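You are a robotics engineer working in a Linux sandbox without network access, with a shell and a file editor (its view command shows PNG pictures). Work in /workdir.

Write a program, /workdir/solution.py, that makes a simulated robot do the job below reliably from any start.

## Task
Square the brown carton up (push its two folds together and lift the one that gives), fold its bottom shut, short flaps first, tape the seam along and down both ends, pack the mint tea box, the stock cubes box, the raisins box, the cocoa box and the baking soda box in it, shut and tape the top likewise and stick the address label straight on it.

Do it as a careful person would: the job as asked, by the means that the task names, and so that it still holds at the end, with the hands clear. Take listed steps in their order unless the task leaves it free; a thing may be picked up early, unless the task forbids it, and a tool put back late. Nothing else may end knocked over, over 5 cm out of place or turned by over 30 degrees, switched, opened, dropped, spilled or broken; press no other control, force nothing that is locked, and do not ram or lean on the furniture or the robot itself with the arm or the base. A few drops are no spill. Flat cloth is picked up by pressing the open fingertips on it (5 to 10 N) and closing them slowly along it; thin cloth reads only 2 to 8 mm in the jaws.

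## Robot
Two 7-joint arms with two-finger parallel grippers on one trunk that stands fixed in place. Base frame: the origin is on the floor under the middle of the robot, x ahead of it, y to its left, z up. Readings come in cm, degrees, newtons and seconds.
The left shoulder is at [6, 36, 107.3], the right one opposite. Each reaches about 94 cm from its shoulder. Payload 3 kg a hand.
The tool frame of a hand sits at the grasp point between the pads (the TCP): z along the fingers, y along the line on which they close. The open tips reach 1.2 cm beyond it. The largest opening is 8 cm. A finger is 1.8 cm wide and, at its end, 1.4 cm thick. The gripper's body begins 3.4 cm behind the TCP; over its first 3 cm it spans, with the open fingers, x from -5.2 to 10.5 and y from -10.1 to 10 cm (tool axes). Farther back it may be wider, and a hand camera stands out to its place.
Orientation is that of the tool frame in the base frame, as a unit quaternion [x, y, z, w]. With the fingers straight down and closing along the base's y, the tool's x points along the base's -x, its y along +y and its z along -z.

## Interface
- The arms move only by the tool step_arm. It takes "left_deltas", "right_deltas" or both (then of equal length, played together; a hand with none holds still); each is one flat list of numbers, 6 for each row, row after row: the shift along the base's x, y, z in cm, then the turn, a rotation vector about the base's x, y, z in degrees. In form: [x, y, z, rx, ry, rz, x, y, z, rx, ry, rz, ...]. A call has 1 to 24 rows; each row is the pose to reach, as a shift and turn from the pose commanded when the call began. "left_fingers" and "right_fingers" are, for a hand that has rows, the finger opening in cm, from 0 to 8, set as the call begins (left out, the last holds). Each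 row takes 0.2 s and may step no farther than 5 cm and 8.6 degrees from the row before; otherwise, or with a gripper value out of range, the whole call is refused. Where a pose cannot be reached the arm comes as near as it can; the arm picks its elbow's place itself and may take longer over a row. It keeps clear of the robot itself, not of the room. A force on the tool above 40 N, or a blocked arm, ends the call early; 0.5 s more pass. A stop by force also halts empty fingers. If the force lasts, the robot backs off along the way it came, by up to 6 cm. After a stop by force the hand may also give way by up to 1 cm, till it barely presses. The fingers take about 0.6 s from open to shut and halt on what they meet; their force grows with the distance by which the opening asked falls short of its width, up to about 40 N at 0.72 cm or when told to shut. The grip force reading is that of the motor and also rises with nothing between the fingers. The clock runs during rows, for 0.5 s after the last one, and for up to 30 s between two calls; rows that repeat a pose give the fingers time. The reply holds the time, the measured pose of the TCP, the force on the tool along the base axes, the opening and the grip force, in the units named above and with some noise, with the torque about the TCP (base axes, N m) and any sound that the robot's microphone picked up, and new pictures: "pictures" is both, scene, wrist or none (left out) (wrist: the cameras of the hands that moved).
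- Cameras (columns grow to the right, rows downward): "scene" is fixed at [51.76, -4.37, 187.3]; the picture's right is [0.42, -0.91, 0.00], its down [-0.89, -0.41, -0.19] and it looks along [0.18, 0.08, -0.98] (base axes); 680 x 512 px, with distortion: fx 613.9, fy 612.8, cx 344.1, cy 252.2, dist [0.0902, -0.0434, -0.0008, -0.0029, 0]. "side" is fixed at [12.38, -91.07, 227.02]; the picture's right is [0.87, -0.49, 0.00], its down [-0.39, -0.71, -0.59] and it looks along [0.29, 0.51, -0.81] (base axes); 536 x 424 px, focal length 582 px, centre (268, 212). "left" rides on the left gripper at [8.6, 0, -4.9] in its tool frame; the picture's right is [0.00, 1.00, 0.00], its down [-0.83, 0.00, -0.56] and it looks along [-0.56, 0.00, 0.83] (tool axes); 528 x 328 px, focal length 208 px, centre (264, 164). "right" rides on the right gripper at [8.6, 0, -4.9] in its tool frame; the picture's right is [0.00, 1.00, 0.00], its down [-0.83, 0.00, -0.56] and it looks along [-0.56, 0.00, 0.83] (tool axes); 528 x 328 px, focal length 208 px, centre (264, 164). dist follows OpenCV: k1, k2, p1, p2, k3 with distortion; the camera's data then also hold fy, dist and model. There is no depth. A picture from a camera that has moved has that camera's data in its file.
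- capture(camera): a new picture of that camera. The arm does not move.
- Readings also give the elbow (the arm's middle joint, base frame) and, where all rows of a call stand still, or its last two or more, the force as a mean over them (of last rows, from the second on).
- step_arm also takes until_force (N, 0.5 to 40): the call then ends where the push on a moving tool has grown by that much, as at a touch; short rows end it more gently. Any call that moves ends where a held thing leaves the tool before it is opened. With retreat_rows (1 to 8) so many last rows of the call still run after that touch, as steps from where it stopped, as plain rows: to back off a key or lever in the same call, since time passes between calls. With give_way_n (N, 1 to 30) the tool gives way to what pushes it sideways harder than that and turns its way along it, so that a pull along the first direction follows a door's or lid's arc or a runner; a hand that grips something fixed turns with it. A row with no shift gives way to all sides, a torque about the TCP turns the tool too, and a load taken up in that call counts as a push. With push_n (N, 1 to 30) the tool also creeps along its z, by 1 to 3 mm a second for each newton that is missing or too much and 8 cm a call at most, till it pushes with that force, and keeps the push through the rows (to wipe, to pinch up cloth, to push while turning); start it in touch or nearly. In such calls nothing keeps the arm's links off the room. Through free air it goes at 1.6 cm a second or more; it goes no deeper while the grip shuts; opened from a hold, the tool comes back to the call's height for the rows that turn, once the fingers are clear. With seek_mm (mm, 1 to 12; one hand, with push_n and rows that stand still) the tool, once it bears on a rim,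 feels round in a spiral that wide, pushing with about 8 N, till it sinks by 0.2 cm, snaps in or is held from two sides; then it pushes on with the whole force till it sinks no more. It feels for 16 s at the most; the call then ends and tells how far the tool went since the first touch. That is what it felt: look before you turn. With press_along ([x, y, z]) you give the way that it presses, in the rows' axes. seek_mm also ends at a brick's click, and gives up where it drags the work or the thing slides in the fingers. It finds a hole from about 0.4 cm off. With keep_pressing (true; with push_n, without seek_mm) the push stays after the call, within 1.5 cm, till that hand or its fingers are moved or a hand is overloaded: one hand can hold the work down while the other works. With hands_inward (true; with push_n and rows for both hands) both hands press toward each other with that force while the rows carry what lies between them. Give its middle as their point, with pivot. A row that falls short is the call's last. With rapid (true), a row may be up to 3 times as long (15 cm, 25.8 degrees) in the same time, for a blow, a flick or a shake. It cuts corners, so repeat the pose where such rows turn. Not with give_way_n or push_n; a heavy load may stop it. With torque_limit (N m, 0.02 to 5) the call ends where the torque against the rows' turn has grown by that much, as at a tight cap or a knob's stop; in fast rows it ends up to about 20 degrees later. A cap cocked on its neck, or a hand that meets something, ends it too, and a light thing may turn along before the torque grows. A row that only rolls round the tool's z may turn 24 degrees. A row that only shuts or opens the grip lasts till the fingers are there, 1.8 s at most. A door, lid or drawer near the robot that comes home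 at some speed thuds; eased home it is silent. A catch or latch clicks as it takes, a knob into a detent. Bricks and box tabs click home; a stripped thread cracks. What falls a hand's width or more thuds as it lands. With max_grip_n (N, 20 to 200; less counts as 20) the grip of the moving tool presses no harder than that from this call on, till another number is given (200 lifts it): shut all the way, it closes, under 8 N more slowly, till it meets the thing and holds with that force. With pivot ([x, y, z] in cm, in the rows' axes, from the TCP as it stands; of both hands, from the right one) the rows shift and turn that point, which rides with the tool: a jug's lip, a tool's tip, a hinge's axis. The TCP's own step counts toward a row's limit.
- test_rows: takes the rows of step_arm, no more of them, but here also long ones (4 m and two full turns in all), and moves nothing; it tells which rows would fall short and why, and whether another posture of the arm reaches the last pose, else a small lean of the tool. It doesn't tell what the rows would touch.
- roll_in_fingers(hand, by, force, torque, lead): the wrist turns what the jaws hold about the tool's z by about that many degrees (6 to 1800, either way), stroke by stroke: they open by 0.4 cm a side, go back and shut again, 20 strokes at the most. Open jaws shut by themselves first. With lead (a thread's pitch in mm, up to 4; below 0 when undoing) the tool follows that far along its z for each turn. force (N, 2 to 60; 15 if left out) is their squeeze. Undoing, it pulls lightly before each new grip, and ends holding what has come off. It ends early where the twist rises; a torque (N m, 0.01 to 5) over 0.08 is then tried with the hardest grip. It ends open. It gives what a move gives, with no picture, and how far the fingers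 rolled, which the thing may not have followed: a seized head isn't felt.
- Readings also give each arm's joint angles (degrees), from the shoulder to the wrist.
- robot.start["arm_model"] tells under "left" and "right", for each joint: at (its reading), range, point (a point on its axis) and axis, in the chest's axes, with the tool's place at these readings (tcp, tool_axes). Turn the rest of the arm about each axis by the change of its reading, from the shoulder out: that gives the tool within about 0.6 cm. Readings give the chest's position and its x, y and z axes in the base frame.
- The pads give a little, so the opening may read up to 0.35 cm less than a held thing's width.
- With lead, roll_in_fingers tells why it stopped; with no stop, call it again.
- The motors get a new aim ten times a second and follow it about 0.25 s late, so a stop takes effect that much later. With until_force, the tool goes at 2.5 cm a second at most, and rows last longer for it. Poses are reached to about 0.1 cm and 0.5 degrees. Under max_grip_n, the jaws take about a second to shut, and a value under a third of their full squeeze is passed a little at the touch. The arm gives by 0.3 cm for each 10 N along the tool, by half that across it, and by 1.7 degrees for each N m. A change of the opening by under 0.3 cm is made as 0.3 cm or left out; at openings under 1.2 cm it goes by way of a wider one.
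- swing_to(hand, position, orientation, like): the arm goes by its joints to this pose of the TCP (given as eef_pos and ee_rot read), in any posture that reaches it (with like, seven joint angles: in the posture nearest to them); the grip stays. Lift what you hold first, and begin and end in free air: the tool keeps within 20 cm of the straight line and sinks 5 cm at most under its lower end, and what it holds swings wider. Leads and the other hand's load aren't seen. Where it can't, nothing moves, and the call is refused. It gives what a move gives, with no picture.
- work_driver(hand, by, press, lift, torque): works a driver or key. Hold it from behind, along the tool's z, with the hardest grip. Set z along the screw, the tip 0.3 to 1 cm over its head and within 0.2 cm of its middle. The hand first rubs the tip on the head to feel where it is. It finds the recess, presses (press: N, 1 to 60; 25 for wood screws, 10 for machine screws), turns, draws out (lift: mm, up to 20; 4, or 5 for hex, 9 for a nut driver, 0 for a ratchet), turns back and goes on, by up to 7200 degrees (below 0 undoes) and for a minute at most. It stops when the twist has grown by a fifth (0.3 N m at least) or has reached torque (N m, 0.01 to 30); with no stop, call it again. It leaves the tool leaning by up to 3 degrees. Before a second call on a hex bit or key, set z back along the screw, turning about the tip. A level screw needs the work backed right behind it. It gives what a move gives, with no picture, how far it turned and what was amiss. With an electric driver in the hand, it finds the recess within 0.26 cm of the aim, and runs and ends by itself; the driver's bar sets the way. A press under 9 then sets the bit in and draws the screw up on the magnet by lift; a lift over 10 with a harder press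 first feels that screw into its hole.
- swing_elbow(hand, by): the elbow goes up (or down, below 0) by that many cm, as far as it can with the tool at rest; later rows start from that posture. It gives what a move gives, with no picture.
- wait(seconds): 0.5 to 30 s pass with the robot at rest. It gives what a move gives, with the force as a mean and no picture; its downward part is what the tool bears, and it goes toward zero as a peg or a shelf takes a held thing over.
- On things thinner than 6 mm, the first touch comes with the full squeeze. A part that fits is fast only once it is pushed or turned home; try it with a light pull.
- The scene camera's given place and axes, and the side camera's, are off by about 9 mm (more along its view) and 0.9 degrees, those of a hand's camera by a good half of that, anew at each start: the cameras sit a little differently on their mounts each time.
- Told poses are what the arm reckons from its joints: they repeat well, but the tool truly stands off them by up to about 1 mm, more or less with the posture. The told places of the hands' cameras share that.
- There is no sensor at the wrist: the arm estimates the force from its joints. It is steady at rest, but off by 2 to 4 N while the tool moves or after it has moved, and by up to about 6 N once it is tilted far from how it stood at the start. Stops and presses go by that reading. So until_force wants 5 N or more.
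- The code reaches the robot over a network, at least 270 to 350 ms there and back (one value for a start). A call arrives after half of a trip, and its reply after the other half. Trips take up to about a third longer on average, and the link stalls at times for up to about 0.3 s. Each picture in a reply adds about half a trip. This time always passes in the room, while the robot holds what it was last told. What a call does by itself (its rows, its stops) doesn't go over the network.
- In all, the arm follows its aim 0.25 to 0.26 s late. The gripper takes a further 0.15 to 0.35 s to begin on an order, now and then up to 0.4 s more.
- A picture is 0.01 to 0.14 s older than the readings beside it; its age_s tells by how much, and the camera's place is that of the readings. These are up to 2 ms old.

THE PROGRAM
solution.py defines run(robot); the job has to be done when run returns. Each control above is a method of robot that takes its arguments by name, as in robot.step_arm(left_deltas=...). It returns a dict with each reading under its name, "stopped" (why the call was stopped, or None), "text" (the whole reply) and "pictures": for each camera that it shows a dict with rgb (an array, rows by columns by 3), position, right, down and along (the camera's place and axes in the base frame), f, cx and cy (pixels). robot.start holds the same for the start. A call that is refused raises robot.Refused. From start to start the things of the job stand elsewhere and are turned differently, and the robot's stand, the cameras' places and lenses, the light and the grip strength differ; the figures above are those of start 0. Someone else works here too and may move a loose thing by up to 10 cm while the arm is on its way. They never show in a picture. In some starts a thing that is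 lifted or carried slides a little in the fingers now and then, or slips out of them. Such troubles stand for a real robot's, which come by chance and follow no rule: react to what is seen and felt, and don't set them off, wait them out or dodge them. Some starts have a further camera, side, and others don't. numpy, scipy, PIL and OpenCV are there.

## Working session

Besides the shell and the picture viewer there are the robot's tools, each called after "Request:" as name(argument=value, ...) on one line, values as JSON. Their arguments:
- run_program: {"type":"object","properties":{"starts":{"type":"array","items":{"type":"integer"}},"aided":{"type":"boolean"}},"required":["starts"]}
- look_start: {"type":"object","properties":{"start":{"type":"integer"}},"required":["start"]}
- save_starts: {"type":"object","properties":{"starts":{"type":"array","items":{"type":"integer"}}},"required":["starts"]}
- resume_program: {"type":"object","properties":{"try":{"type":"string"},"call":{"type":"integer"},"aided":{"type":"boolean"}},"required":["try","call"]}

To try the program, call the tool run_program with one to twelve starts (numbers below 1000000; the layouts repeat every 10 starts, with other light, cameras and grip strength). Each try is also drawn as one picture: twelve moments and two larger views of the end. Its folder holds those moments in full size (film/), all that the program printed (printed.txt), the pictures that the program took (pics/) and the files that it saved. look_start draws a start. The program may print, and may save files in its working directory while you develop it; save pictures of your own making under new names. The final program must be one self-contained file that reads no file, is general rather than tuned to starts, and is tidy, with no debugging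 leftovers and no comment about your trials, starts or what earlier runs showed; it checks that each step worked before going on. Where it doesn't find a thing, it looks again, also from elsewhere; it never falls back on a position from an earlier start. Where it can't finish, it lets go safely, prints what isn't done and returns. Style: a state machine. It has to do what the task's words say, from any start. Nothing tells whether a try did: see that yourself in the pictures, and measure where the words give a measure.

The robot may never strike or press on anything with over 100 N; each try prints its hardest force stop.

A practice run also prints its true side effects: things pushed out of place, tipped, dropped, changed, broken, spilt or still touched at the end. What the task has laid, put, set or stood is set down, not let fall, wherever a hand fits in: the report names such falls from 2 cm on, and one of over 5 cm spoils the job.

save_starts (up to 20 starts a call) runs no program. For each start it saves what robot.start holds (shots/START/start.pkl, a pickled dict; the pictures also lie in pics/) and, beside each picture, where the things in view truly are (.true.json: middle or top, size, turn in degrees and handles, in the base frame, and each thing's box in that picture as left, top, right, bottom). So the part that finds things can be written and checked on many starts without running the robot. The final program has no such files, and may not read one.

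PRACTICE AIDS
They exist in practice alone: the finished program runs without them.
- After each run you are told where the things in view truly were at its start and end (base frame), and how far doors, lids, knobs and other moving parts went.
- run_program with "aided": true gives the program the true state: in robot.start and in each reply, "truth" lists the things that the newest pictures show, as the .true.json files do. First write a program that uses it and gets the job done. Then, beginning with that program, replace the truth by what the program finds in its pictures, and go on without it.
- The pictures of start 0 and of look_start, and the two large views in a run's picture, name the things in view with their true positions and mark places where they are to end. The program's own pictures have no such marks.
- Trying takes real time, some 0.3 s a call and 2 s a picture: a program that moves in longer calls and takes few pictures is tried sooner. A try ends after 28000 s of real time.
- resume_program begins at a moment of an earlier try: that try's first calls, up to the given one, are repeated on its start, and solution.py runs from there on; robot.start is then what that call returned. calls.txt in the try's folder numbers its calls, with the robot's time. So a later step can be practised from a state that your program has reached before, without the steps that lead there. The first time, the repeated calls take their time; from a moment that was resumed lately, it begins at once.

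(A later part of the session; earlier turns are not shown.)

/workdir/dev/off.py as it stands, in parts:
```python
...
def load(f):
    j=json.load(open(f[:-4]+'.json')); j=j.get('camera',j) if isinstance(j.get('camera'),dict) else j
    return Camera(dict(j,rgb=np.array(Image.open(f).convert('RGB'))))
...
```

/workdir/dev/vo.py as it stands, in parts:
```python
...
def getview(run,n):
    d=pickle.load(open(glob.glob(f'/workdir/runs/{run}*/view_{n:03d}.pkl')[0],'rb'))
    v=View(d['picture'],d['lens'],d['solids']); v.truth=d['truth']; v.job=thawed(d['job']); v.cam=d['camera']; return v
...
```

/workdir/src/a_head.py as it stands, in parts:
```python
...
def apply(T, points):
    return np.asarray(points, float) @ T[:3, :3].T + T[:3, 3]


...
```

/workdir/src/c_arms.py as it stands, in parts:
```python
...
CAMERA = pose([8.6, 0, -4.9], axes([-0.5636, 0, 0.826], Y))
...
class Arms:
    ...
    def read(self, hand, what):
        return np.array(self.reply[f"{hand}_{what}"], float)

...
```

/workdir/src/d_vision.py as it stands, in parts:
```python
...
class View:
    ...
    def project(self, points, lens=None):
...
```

View /workdir/v/a.png

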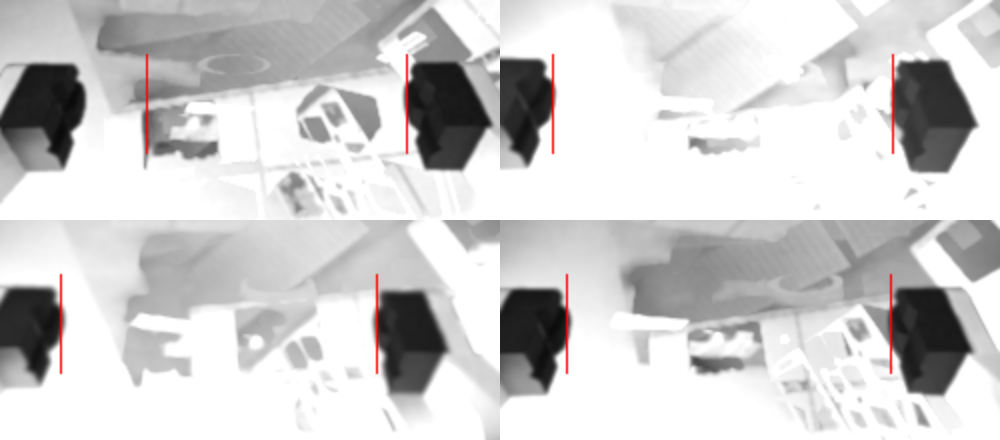

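```bash
cd /workdir/dev; cat > t22.py <<'E'
exec(open('/workdir/dev/vo.py').read())
for s in range(20,30):
  L=pickle.load(open(f'/workdir/runs/063_start{s}/state_014_make_room.pkl','rb'))[2][2]['lenses']
  for h,ns in (('left',(4,7,10,13)),('right',(5,8,11,14))):
    vs=[getview(f'063_start{s}',n) for n in ns]
    view, pads = vs[0], apply(np.linalg.inv(CAMERA), [0.5, 0, 0.3])
    column, row = view.project(apply(view.told, pads))
    light = np.max([cv2.GaussianBlur(other.light, (0, 0), 1) for other in vs], axis=0)
    light=cv2.morphologyEx(light,cv2.MORPH_CLOSE,np.ones((11,11)))
    darkest, middle = light[int(row) - 25:int(row) + 25].min(axis=0), int(column)
    limit = (darkest.min() + np.median(darkest[middle - 50:middle + 50])) / 2
    inner = [middle + 0.5 + side * (50 + np.argmax(darkest[middle + 50 * side::side] < limit)) for side in (-1, 1)]
    top=[np.argmax(light[205:,int(x+sd*16)]<limit)+205 for x,sd in zip(inner,(-1,1))]
    g=inner[1]-inner[0]; view.lens[:]=L[h]
    print(s,h[0],np.array(inner),g,'z',round(8.86-1467/g,2),round(L[h][2],2),'row',np.array(top),round(view.project(apply(view.told,apply(np.linalg.inv(CAMERA),[0.95,0,1.25])))[1],1))
E
python3 t22.py
```

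```text
20 l [173.5 335.5] 162.0 z -0.2 -0.15 row [235 234] 226.5
20 r [179.5 344.5] 165.0 z -0.03 0.05 row [224 220] 215.7
21 l [181.5 343.5] 162.0 z -0.2 -0.14 row [232 231] 230.3
21 r [179.5 346.5] 167.0 z 0.08 -0.06 row [233 233] 227.3
22 l [182.5 358.5] 176.0 z 0.52 0.62 row [252 252] 244.9
22 r [176.5 350.5] 174.0 z 0.43 0.47 row [247 242] 236.5
23 l [167.5 351.5] 184.0 z 0.89 0.99 row [236 236] 229.3
23 r [181.5 352.5] 171.0 z 0.28 0.33 row [237 237] 230.0
24 l [166.5 336.5] 170.0 z 0.23 0.26 row [230 231] 226.7
24 r [176.5 346.5] 170.0 z 0.23 0.27 row [231 230] 222.8
25 l [163.5 355.5] 192.0 z 1.22 1.49 row [251 250] 244.7
25 r [187.5 341.5] 154.0 z -0.67 -0.88 row [222 222] 219.3
26 l [181.5 334.5] 153.0 z -0.73 -0.67 row [224 224] 219.9
26 r [173.5 339.5] 166.0 z 0.02 -0.04 row [241 238] 233.7
27 l [188.5 347.5] 159.0 z -0.37 -0.35 row [233 235] 229.2
27 r [170.5 345.5] 175.0 z 0.48 0.48 row [233 231] 229.1
28 l [170.5 328.5] 158.0 z -0.42 -0.37 row [234 236] 229.4
28 r [186.5 346.5] 160.0 z -0.31 -0.47 row [223 223] 217.9
29 l [181.5 343.5] 162.0 z -0.2 0.01 row [236 236] 233.7
29 r [174.5 345.5] 171.0 z 0.28 0.39 row [239 240] 234.3
```

```bash
cd /workdir; wc -l src/*; cat src/e_job.py
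```

```text
  100 src/a_head.py
  140 src/b_shapes.py
  238 src/c_arms.py
  254 src/d_vision.py
  829 src/e_job.py
 1561 total

# ----------------------------------------------------------------------------------------------------------- the job

STEPS = ("square the carton up", "fold its bottom shut", "tape its bottom", "pack the boxes", "fold its top shut",
         "tape its top", "stick the label on")
TRIES, VISITS = 4, 25
SEAM = -12
LABEL_PLACE = pose((0, 3.4, TOP))
GUN_GRASP, GUN_OPENING = pose((5.6, 0, 0), DOWN), 4.2
PRESS, TAIL = 0.35, 4.9
PACK_LEAN = 26
HOVER = 8
END = LONG / 2 + CARD
STACKS = {"mint tea": 1, "stock cubes": -1, "raisins": -1, "cocoa": 1, "baking soda": -1}
PINCH_PITCH, LAY_PITCH = 30, 42
SPREAD_OPEN = (-48, -22, -48, -22)
PARKED = {hand: pose((36, 34 * side, 106), DOWN) for hand, side in SIDES.items()}
PARKED_POSTURE = [0, -46, 0, 161, 0, 66, 0]
TAPING_POSTURE = {"right": [2, 44, 19, 70, 92, 54, 63]}
HOLDING_POSTURE = [14, 28, 0, 108, 77, 54, -135]
LABEL_POSTURE = [0, 5, 0, 155, 0, -20, -90]


@dataclasses.dataclass
class Held:
    """A thing in a hand: the hand's pose in the thing's frame, the width gripped and the opening that frees it."""
    thing: Thing
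    grasp: np.ndarray
    width: float
    opening: float


def inward_of(flap):
    return turn(Z, 90 * flap) @ Y


def leaning(flap, lean, camera):
    """Fingers down with the camera to this side, and the wrist leant out over a flap's hinge."""
    return turn(np.cross(inward_of(flap), Z), lean) @ axes(-Z, camera)


def flap_contact(flap, angle, reach, face=1):
    """A point on a flap's outer (1) or inner (-1) face and the normal there, in the carton's frame."""
    inward = inward_of(flap)
    hinge = -inward * (WIDE, LONG)[flap % 2] / 2 + Z * (LONG_HINGE, SHORT_HINGE)[flap % 2]
    outside = Z * sin(angle) - inward * cos(angle)
    return hinge + reach * (inward * sin(angle) + Z * cos(angle)) + outside * CARD * (face > 0), face * outside


def level_slope(corner):
    """The slope of the lower long wall at which both folds of a half-opened carton are equally high."""
    return np.degrees(np.arctan2(WIDE * sin(corner), LONG + WIDE * cos(corner)))


def on_folds(corner, slope, squeeze, slide=0.0, sink=0.0, lean=(0, 0)):
    """Both hands on the folds of a carton that is being opened, in the frame of the flat carton on the table."""
    low = np.array([0, (WIDE - LONG) / 2 + slide, CARD - sink])
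    out = Y * (0.3 * sin(corner / 2) - squeeze)
    left = low + LONG * np.array([0, cos(slope), sin(slope)]) + out
    right = low + WIDE * np.array([0, -cos(corner - slope), sin(corner - slope)]) - out
    upright = {"left": axes(-Z, Y), "right": turn(Z, -70) @ DOWN}
    tilt = {"left": turn(X, -lean[0]), "right": turn(X, lean[1])}
    return {"left": pose(left + tilt["left"] @ [0, 0.9, 1.0], tilt["left"] @ upright["left"]),
            "right": pose(right + tilt["right"] @ [0, -1.32, 0.5], tilt["right"] @ upright["right"])}


def gun_grasp(slid):
    return pose((-slid[0], 0, slid[1])) @ GUN_GRASP @ pose(R=turn(Y, slid[2]))


def gun_at(x, height, tilt):
    """The tape gun with its roller over the seam, this high above the top; tilt 0 points it straight down."""
    R = axes(-Y, sin(tilt) * X - cos(tilt) * Z)
    return pose(np.array([x, 0, TOP + height]) - R @ ROLLER, R)


def on_long_walls(turned, squeeze, lift):
    """Both hands on the long walls of a carton that is being turned over, in the frame of its place on the table."""
    height = np.interp(turned, [0, 180], [BOTTOM_UP - 1.6, UPRIGHT + 1.6]) - TABLE + lift
    hands = {}
    for hand, side in SIDES.items():
        R = turn(Y, turned) @ axes(-side * Y, -Z) @ turn(Y, np.interp(turned, [0, 180], [36, -30]))
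        hands[hand] = tip_on(R, np.array([0, side * (WIDE / 2 + CARD - squeeze), height]), side * Y)
    return hands


def on_label(past, height, pitch=LAY_PITCH):
    """The hand with its fingertips this far past the label's near end and this high above it, in the label's frame."""
    R = turn(Y, -pitch) @ axes(-Z, -Y)
    return pose(np.array([past - LABEL_LONG / 2, 0, height]) - TIP * R[:, 2], R)


def ways_of(frame, stances):
    return {hand: [frame @ stance[hand] for stance in stances] for hand in stances[0]}


def goals_of(frame, stance):
    return {hand: frame @ T for hand, T in stance.items()}


class Job:
    """Each state is a method that does one step, checks it and returns the next state."""

    def __init__(self, robot):
        self.arms = Arms(robot)
        self.lenses = {camera: np.zeros(7) for camera in ("scene",) + HANDS}
        self.carton = Carton([70, 4, 0, 2, 0, 0, 0, 0])
        self.gun, self.label = Gun([66, -25, 0]), Label([66, -38, 0])
        self.boxes = [Box(name, [72, 30, 0]) for name in BOXES]
        self.packed, self.held, self.steps = [], {}, list(STEPS)
        self.edge = self.left_limit = self.spot = self.gun_home = self.gun_unslid = None

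    # Looking

    def view(self, camera):
        picture = self.arms.robot.capture(camera=camera)["pictures"][camera]
        return View(picture, self.lenses[camera], self.arms.solids(forearms=camera == "scene"))

    def things(self):
        return [self.carton, self.gun, self.label] + self.boxes

    def obstacles(self, *but):
        return [solid for thing in self.things() if thing not in but for solid in thing.solids()]

    def floor(self):
        """A height at which a hand passes over everything."""
        return np.vstack(self.obstacles())[:, 2].max() + 2.5

    def travel(self, goals, like=None, **options):
        """Takes hands to their goals over everything, but a load as low as the things on its way allow."""
        for hand in self.held if list(self.held) == list(goals) else ():
            others = self.obstacles(self.held[hand].thing)
            for floor in np.arange(TABLE + 2.5, self.floor(), 3):
                way = self.arms.route(hand, goals[hand], floor, (like or {}).get(hand))
                if way and self.arms.clears(hand, way[:-1], others) and self.arms.apart({hand: way}):
                    if self.arms.follow({hand: way}, **options):
                        return
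                    break
        self.arms.travel(goals, self.floor(), like=like, **options)

    def park(self, *hands):
        """Takes hands out of the way, and their arms back to an easy posture if they have drifted from it."""
        self.travel({hand: PARKED[hand] for hand in hands or HANDS})
        for hand in hands or HANDS:
            if hand not in self.held and np.abs(self.arms.read(hand, "joint angles") - PARKED_POSTURE).max() > 22:
                self.arms.swing(hand, PARKED[hand], PARKED_POSTURE)

    def views_from(self, target, stations):
        """The views of hands that look at the target from these azimuths (each to its own side), elevations and distances."""
        goals = {}
        for hand, (azimuth, elevation, away) in stations.items():
            tries = (view_pose(target, SIDES[hand] * (azimuth + by), elevation - by / 4, away + by / 5) for by in range(0, 80, 10))
            goals[hand] = next((T for T in tries if self.arms.reaches(hand, T)), None)
        goals = {hand: self.arms.raised(hand, T, self.floor()) for hand, T in goals.items() if T is not None}
        self.travel(goals)
        return [self.view(hand) for hand in goals]

    def look_for(self, thing, views, hands, radius=14):
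        """Finds a thing in these views, or else from above and from other sides."""
        taken = self.carton.solids() + self.gun.solids() if thing in self.boxes else []
        if locate(thing, views, radius, taken):
            return
        self.park()
        views = [self.view("scene")]
        for station in (None, (160, 55, 34), (110, 45, 34)):
            if station:
                views += self.views_from(thing.pose()[:3, 3], {hand: station for hand in hands})
            if locate(thing, views[::-1], 28, taken):
                return
        raise Trouble(f"the {thing.name} is not to be seen")

    def look_at_carton(self, corner=3.0, flaps=(6, 6, 6, 6)):
        """Measures the carton from both sides; corner and flaps say how far those angles may be from the expected."""
        self.carton.spread[3:] = corner, *flaps
        middle = self.carton.pose()[:3, 3]
        views = self.views_from(middle, {hand: (120 + side * self.carton.numbers[2], 42, 36) for hand, side in SIDES.items()})
        views.insert(0, self.view("scene"))
        self.look_for(self.carton, views, HANDS)
        return views

    def approach_carton(self, stance, **options):
        """Takes the hands to a stance at the carton and makes sure from there that the carton has stayed in its place."""
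        self.travel(stance(), **options)
        if not self.carton_in_place():
            self.look_at_carton()
            self.travel(stance(), **options)

    def carton_in_place(self):
        return fit(self.carton.shape, self.carton.numbers, self.carton.spread / 20, [self.view("scene")], reaches=(3, 3))[1] > LIKELY

    def take_carton(self):
        """Presses both hands on the standing carton's long walls; returns how far on_long_walls has turned for that."""
        turned = 180 * (self.carton.height == UPRIGHT)
        like = dict.fromkeys(HANDS, HOLDING_POSTURE + turned * np.eye(7)[6])
        self.park()
        self.approach_carton(lambda: goals_of(self.flat_frame(), on_long_walls(turned, -3, 0.1)), opening=8, like=like)
        for hand in HANDS:
            self.arms.lift_elbow(hand)
        self.arms.move(goals_of(self.flat_frame(), on_long_walls(turned, -0.3, 0)), step=1, hold=2)
        self.arms.move(goals_of(self.flat_frame(), on_long_walls(turned, 0.4, 0)), step=0.4, hold=3)
        return turned

    def bring_carton_back(self):
        """Slides the standing carton back to its spot if it has left it."""
        if np.max(np.divide(gap(self.flat_frame(), self.flat_frame(self.spot)), (2.5, 7))) > 1:
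            turned = self.take_carton()
            self.arms.move(ways_of(np.eye(4), [goals_of(blend(self.flat_frame(), self.flat_frame(self.spot), share), on_long_walls(turned, 0.4, 0.1))
                                               for share in np.linspace(0, 1, 6)]), step=1, degrees=2, hold=2)
            self.carton.numbers[:3] = self.spot
            self.arms.move(goals_of(self.flat_frame(), on_long_walls(turned, -4, 0.1)), step=1.5)
            self.look_at_carton()

    def flat_frame(self, numbers=None):
        return level(*(self.carton.numbers if numbers is None else numbers)[:3], TABLE)

    # Holding

    def take(self, hand, thing, width, opening):
        """Shuts the fingers on a thing of this width."""
        self.held[hand] = Held(thing, None, width, opening)
        self.note_grasp(hand, np.linalg.inv(thing.pose()) @ self.arms.aim[hand])
        self.arms.grip(hand, 0)
        expect(self.holds(hand), f"the {thing.name} is not in the fingers")

    def note_grasp(self, hand, grasp):
        thing, self.held[hand].grasp = self.held[hand].thing, grasp
        self.arms.load[hand] = [apply(np.linalg.inv(thing.pose() @ grasp), solid) for solid in thing.solids()]

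    def holds(self, hand):
        return abs(self.arms.read(hand, "opening") - self.held[hand].width) < min(0.6, self.held[hand].width - 0.08)

    def let_go(self, hand):
        self.arms.load[hand] = []
        self.arms.grip(hand, self.held.pop(hand).opening)

    def set_down(self, hand, T):
        """Carries what the hand holds to this pose of the hand, lowers it until it stands, lets go and rises."""
        self.travel({hand: shifted(T, Z * 3)}, step=3.5, degrees=7)
        expect(self.holds(hand), f"the {self.held[hand].thing.name} has left the fingers")
        self.arms.touch(hand, shifted(T, -Z * 1.5), step=0.2, force=7)
        self.let_go(hand)
        self.arms.shift([hand], Z * 5, step=2)

    # Boxes

    def grasps(self, box, packing):
        """Poses of the left hand round a box, in its frame, with their openings. For packing it is taken by its ends."""
        for lean in (PACK_LEAN,) if packing else (0, 15, 28, 40, 50, -15):
            for quarter in (1, 3) if packing else range(4):
                R = turn(Z, 90 * quarter) @ turn(Y, -lean) @ axes(-Z, X)
                tips = turn(Z, 90 * quarter) @ [-0.6 * packing, 0, box.size[2] / 2 - min(1.8, box.size[2] - 1.3)]
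                yield pose(tips - TIP * R[:, 2], R), min(box.size[1 - quarter % 2] + 2, 8)

    def can_take(self, T, opening, obstacles):
        return (apply(T, np.vstack(hand_solids(opening)))[:, 2].min() > TABLE + 0.4
                and self.arms.reaches("left", T, shifted(T, Z * 22))
                and clearance(hand_at(opening, T, shifted(T, Z * HOVER)), obstacles) > 0.5)

    def usable_grasps(self, box, packing, obstacles, numbers=None):
        return (grasp for grasp in self.grasps(box, packing) if self.can_take(box.pose(numbers) @ grasp[0], grasp[1], obstacles))

    def hover(self, box, grasp, opening):
        """Takes the left hand over a box and looks at it from there; returns whether it stands where it was thought to."""
        before = box.pose()
        self.travel({"left": shifted(before @ grasp, Z * HOVER)}, opening=opening)
        self.look_for(box, [self.view("left")], ["left"])
        return np.max(np.divide(gap(before, box.pose()), (1.5, 10))) < 1 and gap(self.arms.aim["left"], before @ grasp)[0] < HOVER + 1

    def pick(self, box, grasp, opening):
        """Takes a box, unless it turns out to stand elsewhere."""
        if not self.hover(box, grasp, opening):
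            return False
        T = box.pose() @ grasp
        self.arms.move({"left": [shifted(T, Z * 5), shifted(T, Z * 3)]}, step=2)
        expect(not self.arms.touch("left", T, step=0.6, force=10), f"the fingers do not get round the {box.name} box")
        self.take("left", box, np.abs(grasp[:3, 1]) @ box.size, opening)
        self.arms.shift(["left"], Z * 5, step=2)
        return True

    def drag(self, box):
        """Drags a box that the fingers do not get round, by its top, to the nearest place where they do."""
        others, top = self.obstacles(box), apply(box.pose(), Z * box.size[2] / 2)
        for far, way in itertools.product((4, 7, 10, 14), range(0, 360, 30)):
            by = far * np.array([cos(way), sin(way), 0])
            numbers = box.numbers + by
            swept = np.vstack(box.solids(box.numbers + by / 4) + box.solids(numbers))
            if self.on_table(numbers) and clearance([swept], others) > 0.5 and any(self.usable_grasps(box, False, others, numbers)):
                for lean, side in itertools.product((0, 15, 28, 40, 50), (0, -30, 30, -60, 60, 90)):
                    T = tip_on(turn(Z, side) @ turn(Y, -lean) @ DOWN, top, Z)
                    if self.can_take(T, 0, others) and self.can_take(shifted(T, by), 0, others):
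                        if self.hover(box, np.linalg.inv(box.pose()) @ T, 0):
                            self.arms.touch("left", shifted(T, -Z), step=0.4, force=6)
< truncated lines 300-555 >
        self.arms.wait(8)
        bent = all(gap(self.arms.at(hand), self.arms.aim[hand])[0] < 1 for hand in HANDS)
        self.carton.numbers[[5, 7]] = 95
        self.arms.move(ways_of(np.eye(4), [stance(angle) for angle in range(150, 79, -10)] + [hover()]), step=2, degrees=5)
        expect(bent, "a short flap is not bent far enough")
        self.look_at_carton()
        return self.fold_long_flaps

    def fold_long_flaps(self):
        """Folds both long flaps shut and holds them there, so that they stay more than half shut."""
        def stance(angle, back=0.0):
            hands = {}
            for hand, flap in (("right", 0), ("left", 2)):
                point, normal = flap_contact(flap, angle, 4.5)
                hands[hand] = self.carton.pose() @ tip_on(leaning(flap, 35, -inward_of(flap)), point + back * normal, normal, 6)
            return hands

        first = min(self.carton.numbers[4], self.carton.numbers[6], 0)
        self.approach_carton(lambda: {hand: shifted(T, Z * 7) for hand, T in stance(first, 3).items()}, opening=6)
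        self.arms.move(stance(first, 3), step=2.5)
        self.arms.move(ways_of(np.eye(4), [stance(angle) for angle in np.linspace(first, 70, 8)]), step=0.5, until_force=14)
        self.arms.move(ways_of(np.eye(4), [stance(angle) for angle in (80, 90, 95)]), step=1.5, hold=2)
        self.arms.wait(5)
        self.arms.move({hand: shifted(self.arms.aim[hand], self.carton.pose()[:3, :3] @ [0, 5 * side, 9]) for hand, side in SIDES.items()}, step=2)
        self.carton.numbers[[4, 6]] = 52
        self.look_at_carton(flaps=(15, 0.1, 15, 0.1))
        expect(min(self.carton.numbers[[4, 6]]) > 40, "the long flaps stand too far open")
        self.done("fold its top shut" if self.carton.height == UPRIGHT else "fold its bottom shut")
        return self.take_gun

    def take_gun(self):
        """Takes the tape gun deep in the fingers, after sliding it out from beside the label's feeder if need be."""
        self.bring_carton_back()
        self.park()
        self.look_at_gun()
        if self.gun_home is None:
            self.gun_home = self.gun.numbers.copy()
        for _ in range(2):
            free = self.free_place(self.gun.numbers)
            if not np.array_equal(free, self.gun.numbers):
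                self.slide_gun(free)
                self.look_at_gun()
        self.grip_gun(GUN_GRASP)
        self.gun_unslid = self.gun_slide()
        self.arms.shift(["right"], Z * 2.5, step=1)
        return self.tape

    def tape(self):
        """Rolls the tape up the far end, along the seam and down the near end while the left hand holds the carton."""
        def gun(*place):
            return self.carton.pose() @ gun_at(*place) @ held.grasp

        def roll(*places, **options):
            self.arms.move({"right": [gun(*place) for place in places]}, **options)

        def feel(*place):
            """Moves the roller toward a place until it meets the carton; returns where it is then."""
            expect(self.arms.touch("right", gun(*place), step=0.1, force=6), "the roller does not meet the carton")
            return apply(np.linalg.inv(self.carton.pose()) @ self.arms.aim["right"] @ np.linalg.inv(held.grasp), ROLLER)

        def holding(place, height, aside=0):
            R, x, y = place
            return self.carton.pose() @ tip_on(R, np.array([x, y + aside, TOP + height]), Z, 4)

        held = self.held["right"]
        near, beside, middle = (turn(Y, -15) @ DOWN, -9, 0), (turn(X, -45) @ axes(-Z, Y), 6, 5), (turn(X, -35) @ axes(-Z, Y), 4, 0)
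        self.travel({"right": shifted(gun(END + 4, -TAIL, 0), -18 * self.carton.pose()[:3, 1])}, step=3, degrees=6, like=TAPING_POSTURE)
        self.arms.lift_elbow("right")
        expect(self.carton_in_place(), "the carton has been moved")
        roll((END + 4, -TAIL, 0), step=3)
        self.travel({"left": holding(near, 7)}, opening=4)
        self.arms.move({"left": holding(near, -0.5)}, step=1, hold=2)
        expect(self.follow_gun(), "the gun has slid in the fingers")

        self.arms.sounds.clear()
        roll((END + 1.75, -TAIL, 0), step=1, hold=2)
        roll((END + 0.2, -TAIL, 0), step=0.3, hold=2)
        if "rip" not in self.arms.sounds:
            roll((END + 4, -TAIL, 0), step=2)
            raise Trouble("the tape does not stick")
        roll((END + 0.2, 0, 0), step=0.6, hold=2)
        roll((END + 0.6, 1, 3), (END + 0.2, 2.0, 6), (END - 1, 2.2, 8), step=0.6, degrees=3, hold=2)

        held.grasp = shifted(held.grasp, X * (TOP + ROLLER_RADIUS - feel(END - 1, -0.5, 8)[2]))
        top = ROLLER_RADIUS - PRESS
        roll((END - 1, top, 8), (END - 7, top, 8), step=0.6, hold=2)
        self.arms.move({"left": [holding(near, 4), holding(near, 4, 18), holding(beside, 5, 12), holding(beside, 2)]})
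        self.arms.lift_elbow("left")
        self.arms.move({"left": holding(beside, -0.8)}, step=0.7, hold=2)
        roll((END - 12, top, 0), (0.3 - END, top, 0), step=0.8, degrees=2, hold=2)
        roll((-END - 0.8, 1.6, 15), (-END - 2, 0.9, 40), (-END - 2.3, -0.9, 80), step=3, degrees=6)

        self.arms.move({"left": [holding(beside, 1.5), holding(middle, 1.5), holding(middle, 0.4), holding(middle, -0.7)]}, step=1.5, hold=1)
        roll((-END - 0.45, -0.9, 80), (0.1 - END, -TAIL, 80), step=0.4, hold=1)
        roll((-END - 0.1, -TAIL, 58), (-END - 0.2, -TAIL, 35), step=3, degrees=6)
        roll((-END - (3 if "snap" in self.arms.sounds else 11), -TAIL, 35), step=2)
        self.arms.move({"left": [holding(middle, 5), holding(middle, 8, 22)]}, step=3.5)
        self.carton.numbers[4:] = 90
        return self.return_gun

    def return_gun(self):
        """Lays the gun back where it was found."""
        self.gun.numbers = self.free_place(self.gun_home)
        self.set_down("right", self.gun.pose() @ self.held["right"].grasp)
        if not np.array_equal(self.gun.numbers, self.gun_home):
            self.slide_gun(self.gun_home)
        self.gun_home = None
        return self.check_tape

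    def check_tape(self):
        """Looks at the seam and at both ends, and has them taped again where tape is missing."""
        views = self.look_at_carton(flaps=(15, 0.1, 15, 0.1))
        expect(min(self.carton.numbers[[4, 6]]) > 72, "the long flaps are not shut")
        self.carton.numbers[4:] = 90
        for hand, other, flap in (("left", "right", 3), ("right", "left", 1)):
            out = -inward_of(flap)
            poses = (self.carton.pose() @ pose(Z * (TOP + 8) + out * (END + 1), leaning(flap, lean, out)) for lean in range(0, -41, -5))
            self.park(other)
            self.travel({hand: self.arms.first_reached(hand, poses)}, opening=8)
            views.append(self.view(hand))
        expect(not bare_places(self.carton, views), "tape is missing")
        self.done("tape its top" if self.carton.height == UPRIGHT else "tape its bottom")
        return self.take_label if self.carton.height == UPRIGHT else self.turn_over

    def turn_over(self):
        """Holds the carton between both hands, lifts it and rolls it over its ends."""
        self.bring_carton_back()
        self.take_carton()
        frame = self.flat_frame()
        lifts = [(0, 2), (20, 5), *[(turned, 7.5) for turned in range(45, 136, 15)], (150, 7), (165, 5), (180, 2)]
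        self.arms.move(ways_of(frame, [on_long_walls(turned, 0.4, lift) for turned, lift in lifts]), step=2, degrees=5, hold=2)
        self.arms.move(goals_of(frame, on_long_walls(180, 0.4, 0)), step=0.5, hold=2)
        self.arms.move(goals_of(frame, on_long_walls(180, -4, 0.1)), step=1.5)
        self.carton = Carton([*self.carton.numbers[:3], 180 - self.carton.numbers[3], 0, 0, 0, 0], UPRIGHT)
        self.look_at_carton()
        return self.spread_flaps

    def spread_flaps(self):
        """Bends the top flaps outward, so that the hand fits in with a box."""
        def stance(flaps, angle, back=0.0):
            hands = {}
            for hand, flap in zip(("right", "left"), flaps):
                point, normal = flap_contact(flap, angle, 5.3, face=-1)
                aside = turn(X, -12 * (flap == 3))
                leans = (aside @ leaning(flap, lean, -X if flap % 2 else -inward_of(flap)) for lean in range(20, -41, -5))
                hands[hand] = self.arms.first_reached(hand, (self.carton.pose() @ tip_on(R, point + back * normal, normal) for R in leans))
            return hands

        for flaps, last in (((0, 2), -80), ((1, 3), -42)):
            first = max(*self.carton.numbers[4:][list(flaps)], 0)
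            self.approach_carton(lambda: {hand: shifted(T, Z * 6) for hand, T in stance(flaps, first, 2).items()}, opening=0)
            self.arms.move(stance(flaps, first, 2), step=2)
            self.arms.move(ways_of(np.eye(4), [stance(flaps, angle) for angle in np.linspace(first, last, 8)]), step=1.5, degrees=5)
            self.arms.wait(4)
            self.arms.move(ways_of(np.eye(4), [stance(flaps, 0.7 * last), stance(flaps, 0.45 * last, 1)]), step=1.5, degrees=5)
            self.carton.numbers[4:][list(flaps)] = 0.58 * last
        self.look_at_carton(flaps=(12,) * 4)
        expect(np.all(self.carton.numbers[4:] < (-30, -6, -30, -6)), "the flaps do not stay open")
        self.park("right")
        return self.pack

    def pack(self):
        """Puts the next box on one of two stacks in the carton's middle, where the short flaps pass them."""
        box = self.boxes[0]
        grasp, opening = next(self.usable_grasps(box, True, self.obstacles(box)), (None, None))
        if grasp is None:
            self.move_aside(box, [])
            return self.pack
        if not self.pick(box, grasp, opening):
            return self.pack
        side = STACKS[box.name]
        below = sum(other.size[2] for other in self.packed if STACKS[other.name] == side)
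        place = self.carton.pose() @ level(0, 3.3 * side, 0 if grasp[1, 0] * side > 0 else 180, CARD - TOP + below + box.size[2] / 2)
        self.set_down("left", place @ grasp)
        self.packed.append(self.boxes.pop(0))
        if self.boxes:
            return self.pack
        self.done("pack the boxes")
        self.look_at_carton()
        return self.fold_short_flaps

    def take_label(self):
        """Pinches the end of the label that stands out from its feeder and peels it off."""
        def pinch(past, height):
            return self.label.pose() @ on_label(past, height, PINCH_PITCH)

        self.park()
        self.arms.swing("right", self.label.pose() @ on_label(-2, 14), LABEL_POSTURE)
        self.arms.move({"right": pinch(-2, 6)}, step=2, opening=3)
        self.look_for(self.label, [self.view("right")], ["right"])
        if gap(self.arms.aim["right"], pinch(-2, 6))[0] > 1.5:
            return self.take_label
        self.arms.move({"right": [pinch(-2, 3), pinch(-1.5, 1.0), pinch(-0.5, 0.1), pinch(1.9, 0.1)]}, step=1)
        self.arms.grip("right", 1.4)
        self.arms.move({"right": pinch(1.9, 0.8)})
        self.arms.grip("right", 0)
        self.arms.move({"right": [pinch(1.9, 2), pinch(1.9, 5)]}, step=0.5)
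        self.arms.move({"right": self.label.pose() @ on_label(-2, 14)}, step=1)
        self.view("right")
        return self.lay_label

    def lay_label(self):
        """Sets the label's far end on the carton, rolls the rest down and lets go."""
        self.approach_carton(lambda: {"right": self.carton.pose() @ LABEL_PLACE @ on_label(1.8, 12)})
        place = self.carton.pose() @ LABEL_PLACE
        self.arms.move({"right": [place @ on_label(*at) for at in ((4.5, 8), (4.3, 6.5), (3.2, 5), (2.6, 3.5), (2.2, 2.2))]}, step=0.5, hold=2)
        self.arms.grip("right", 2)
        self.arms.move({"right": place @ on_label(-3, 2.8)}, step=0.5)
        self.arms.move({"right": place @ on_label(-8, 8)}, step=2)
        return self.press_label

    def press_label(self):
        """Finds the label on the carton and presses it on from end to end."""
        views = self.look_at_carton(flaps=(0.1,) * 4)
        place = self.carton.pose() @ LABEL_PLACE
        label = Label([*place[:2, 3], yaw_of(place)], place[2, 3])
        expect(locate(label, views, 8, []), "the label is not on the carton")

        def touch(x, height):
            return label.pose() @ pose((x, 0, TIP + height), DOWN)

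        self.travel({"right": touch(5, 2)}, opening=3)
        for x in np.linspace(5, -5, 7):
            self.arms.move({"right": [touch(x, 1), touch(x, 0.2), touch(x, -0.5)]}, step=0.8, hold=3)
            self.arms.move({"right": touch(x, 1)}, step=0.8)
        expect(abs(wrap(label.numbers[2] - yaw_of(place))) < 8, "the label is not straight")
        self.done("stick the label on")
        return None

    # The machine

    def done(self, step):
        self.steps = [other for other in self.steps if other != step]

    def clear_hands(self):
        """Puts back what the hands hold and takes them away from the work."""
        self.arms.aim = {hand: self.arms.at(hand) for hand in HANDS}
        for hand in HANDS:
            if hand not in self.held and self.held:
                self.park(hand)
        for hand, held in list(self.held.items()):
            if self.holds(hand):
                self.set_down(hand, held.thing.pose() @ held.grasp)
            else:
                self.let_go(hand)
        self.park()

    def state_after_trouble(self, state):
        """Looks at how the carton stands now and returns the state to go on with."""
        if state in (self.survey, self.make_room, self.pack):
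            return state
        self.look_at_carton(corner=12, flaps=(20,) * 4)
        if not self.carton.height:
            return self.stand_up if abs(self.carton.numbers[3] - 90) < 15 else self.make_room
        if state in (self.fold_long_flaps, self.take_gun, self.tape, self.return_gun, self.check_tape):
            shut = self.carton.numbers[[4, 6]]
            return self.take_gun if min(shut) > 40 else self.fold_long_flaps if max(shut) > 20 else self.fold_short_flaps
        return state

    def run(self, state=None):
        state, troubles, visits = state or self.survey, collections.Counter(), collections.Counter()
        try:
            while state:
                visits[state.__name__] += 1
                expect(visits[state.__name__] < VISITS, f"{state.__name__} does not come to an end")
                try:
                    state = state()
                except Trouble as trouble:
                    print(f"{state.__name__}: {trouble}")
                    troubles[state.__name__] += 1
                    self.clear_hands()
                    expect(troubles[state.__name__] < TRIES, "too many tries")
                    state = self.state_after_trouble(state)
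            self.clear_hands()
        except Trouble as trouble:
            print(f"Giving up: {trouble}")
        print(f"Not done: {'; '.join(self.steps)}" if self.steps else "The carton is packed, taped and labelled.")


def run(robot):
    Job(robot).run()
```

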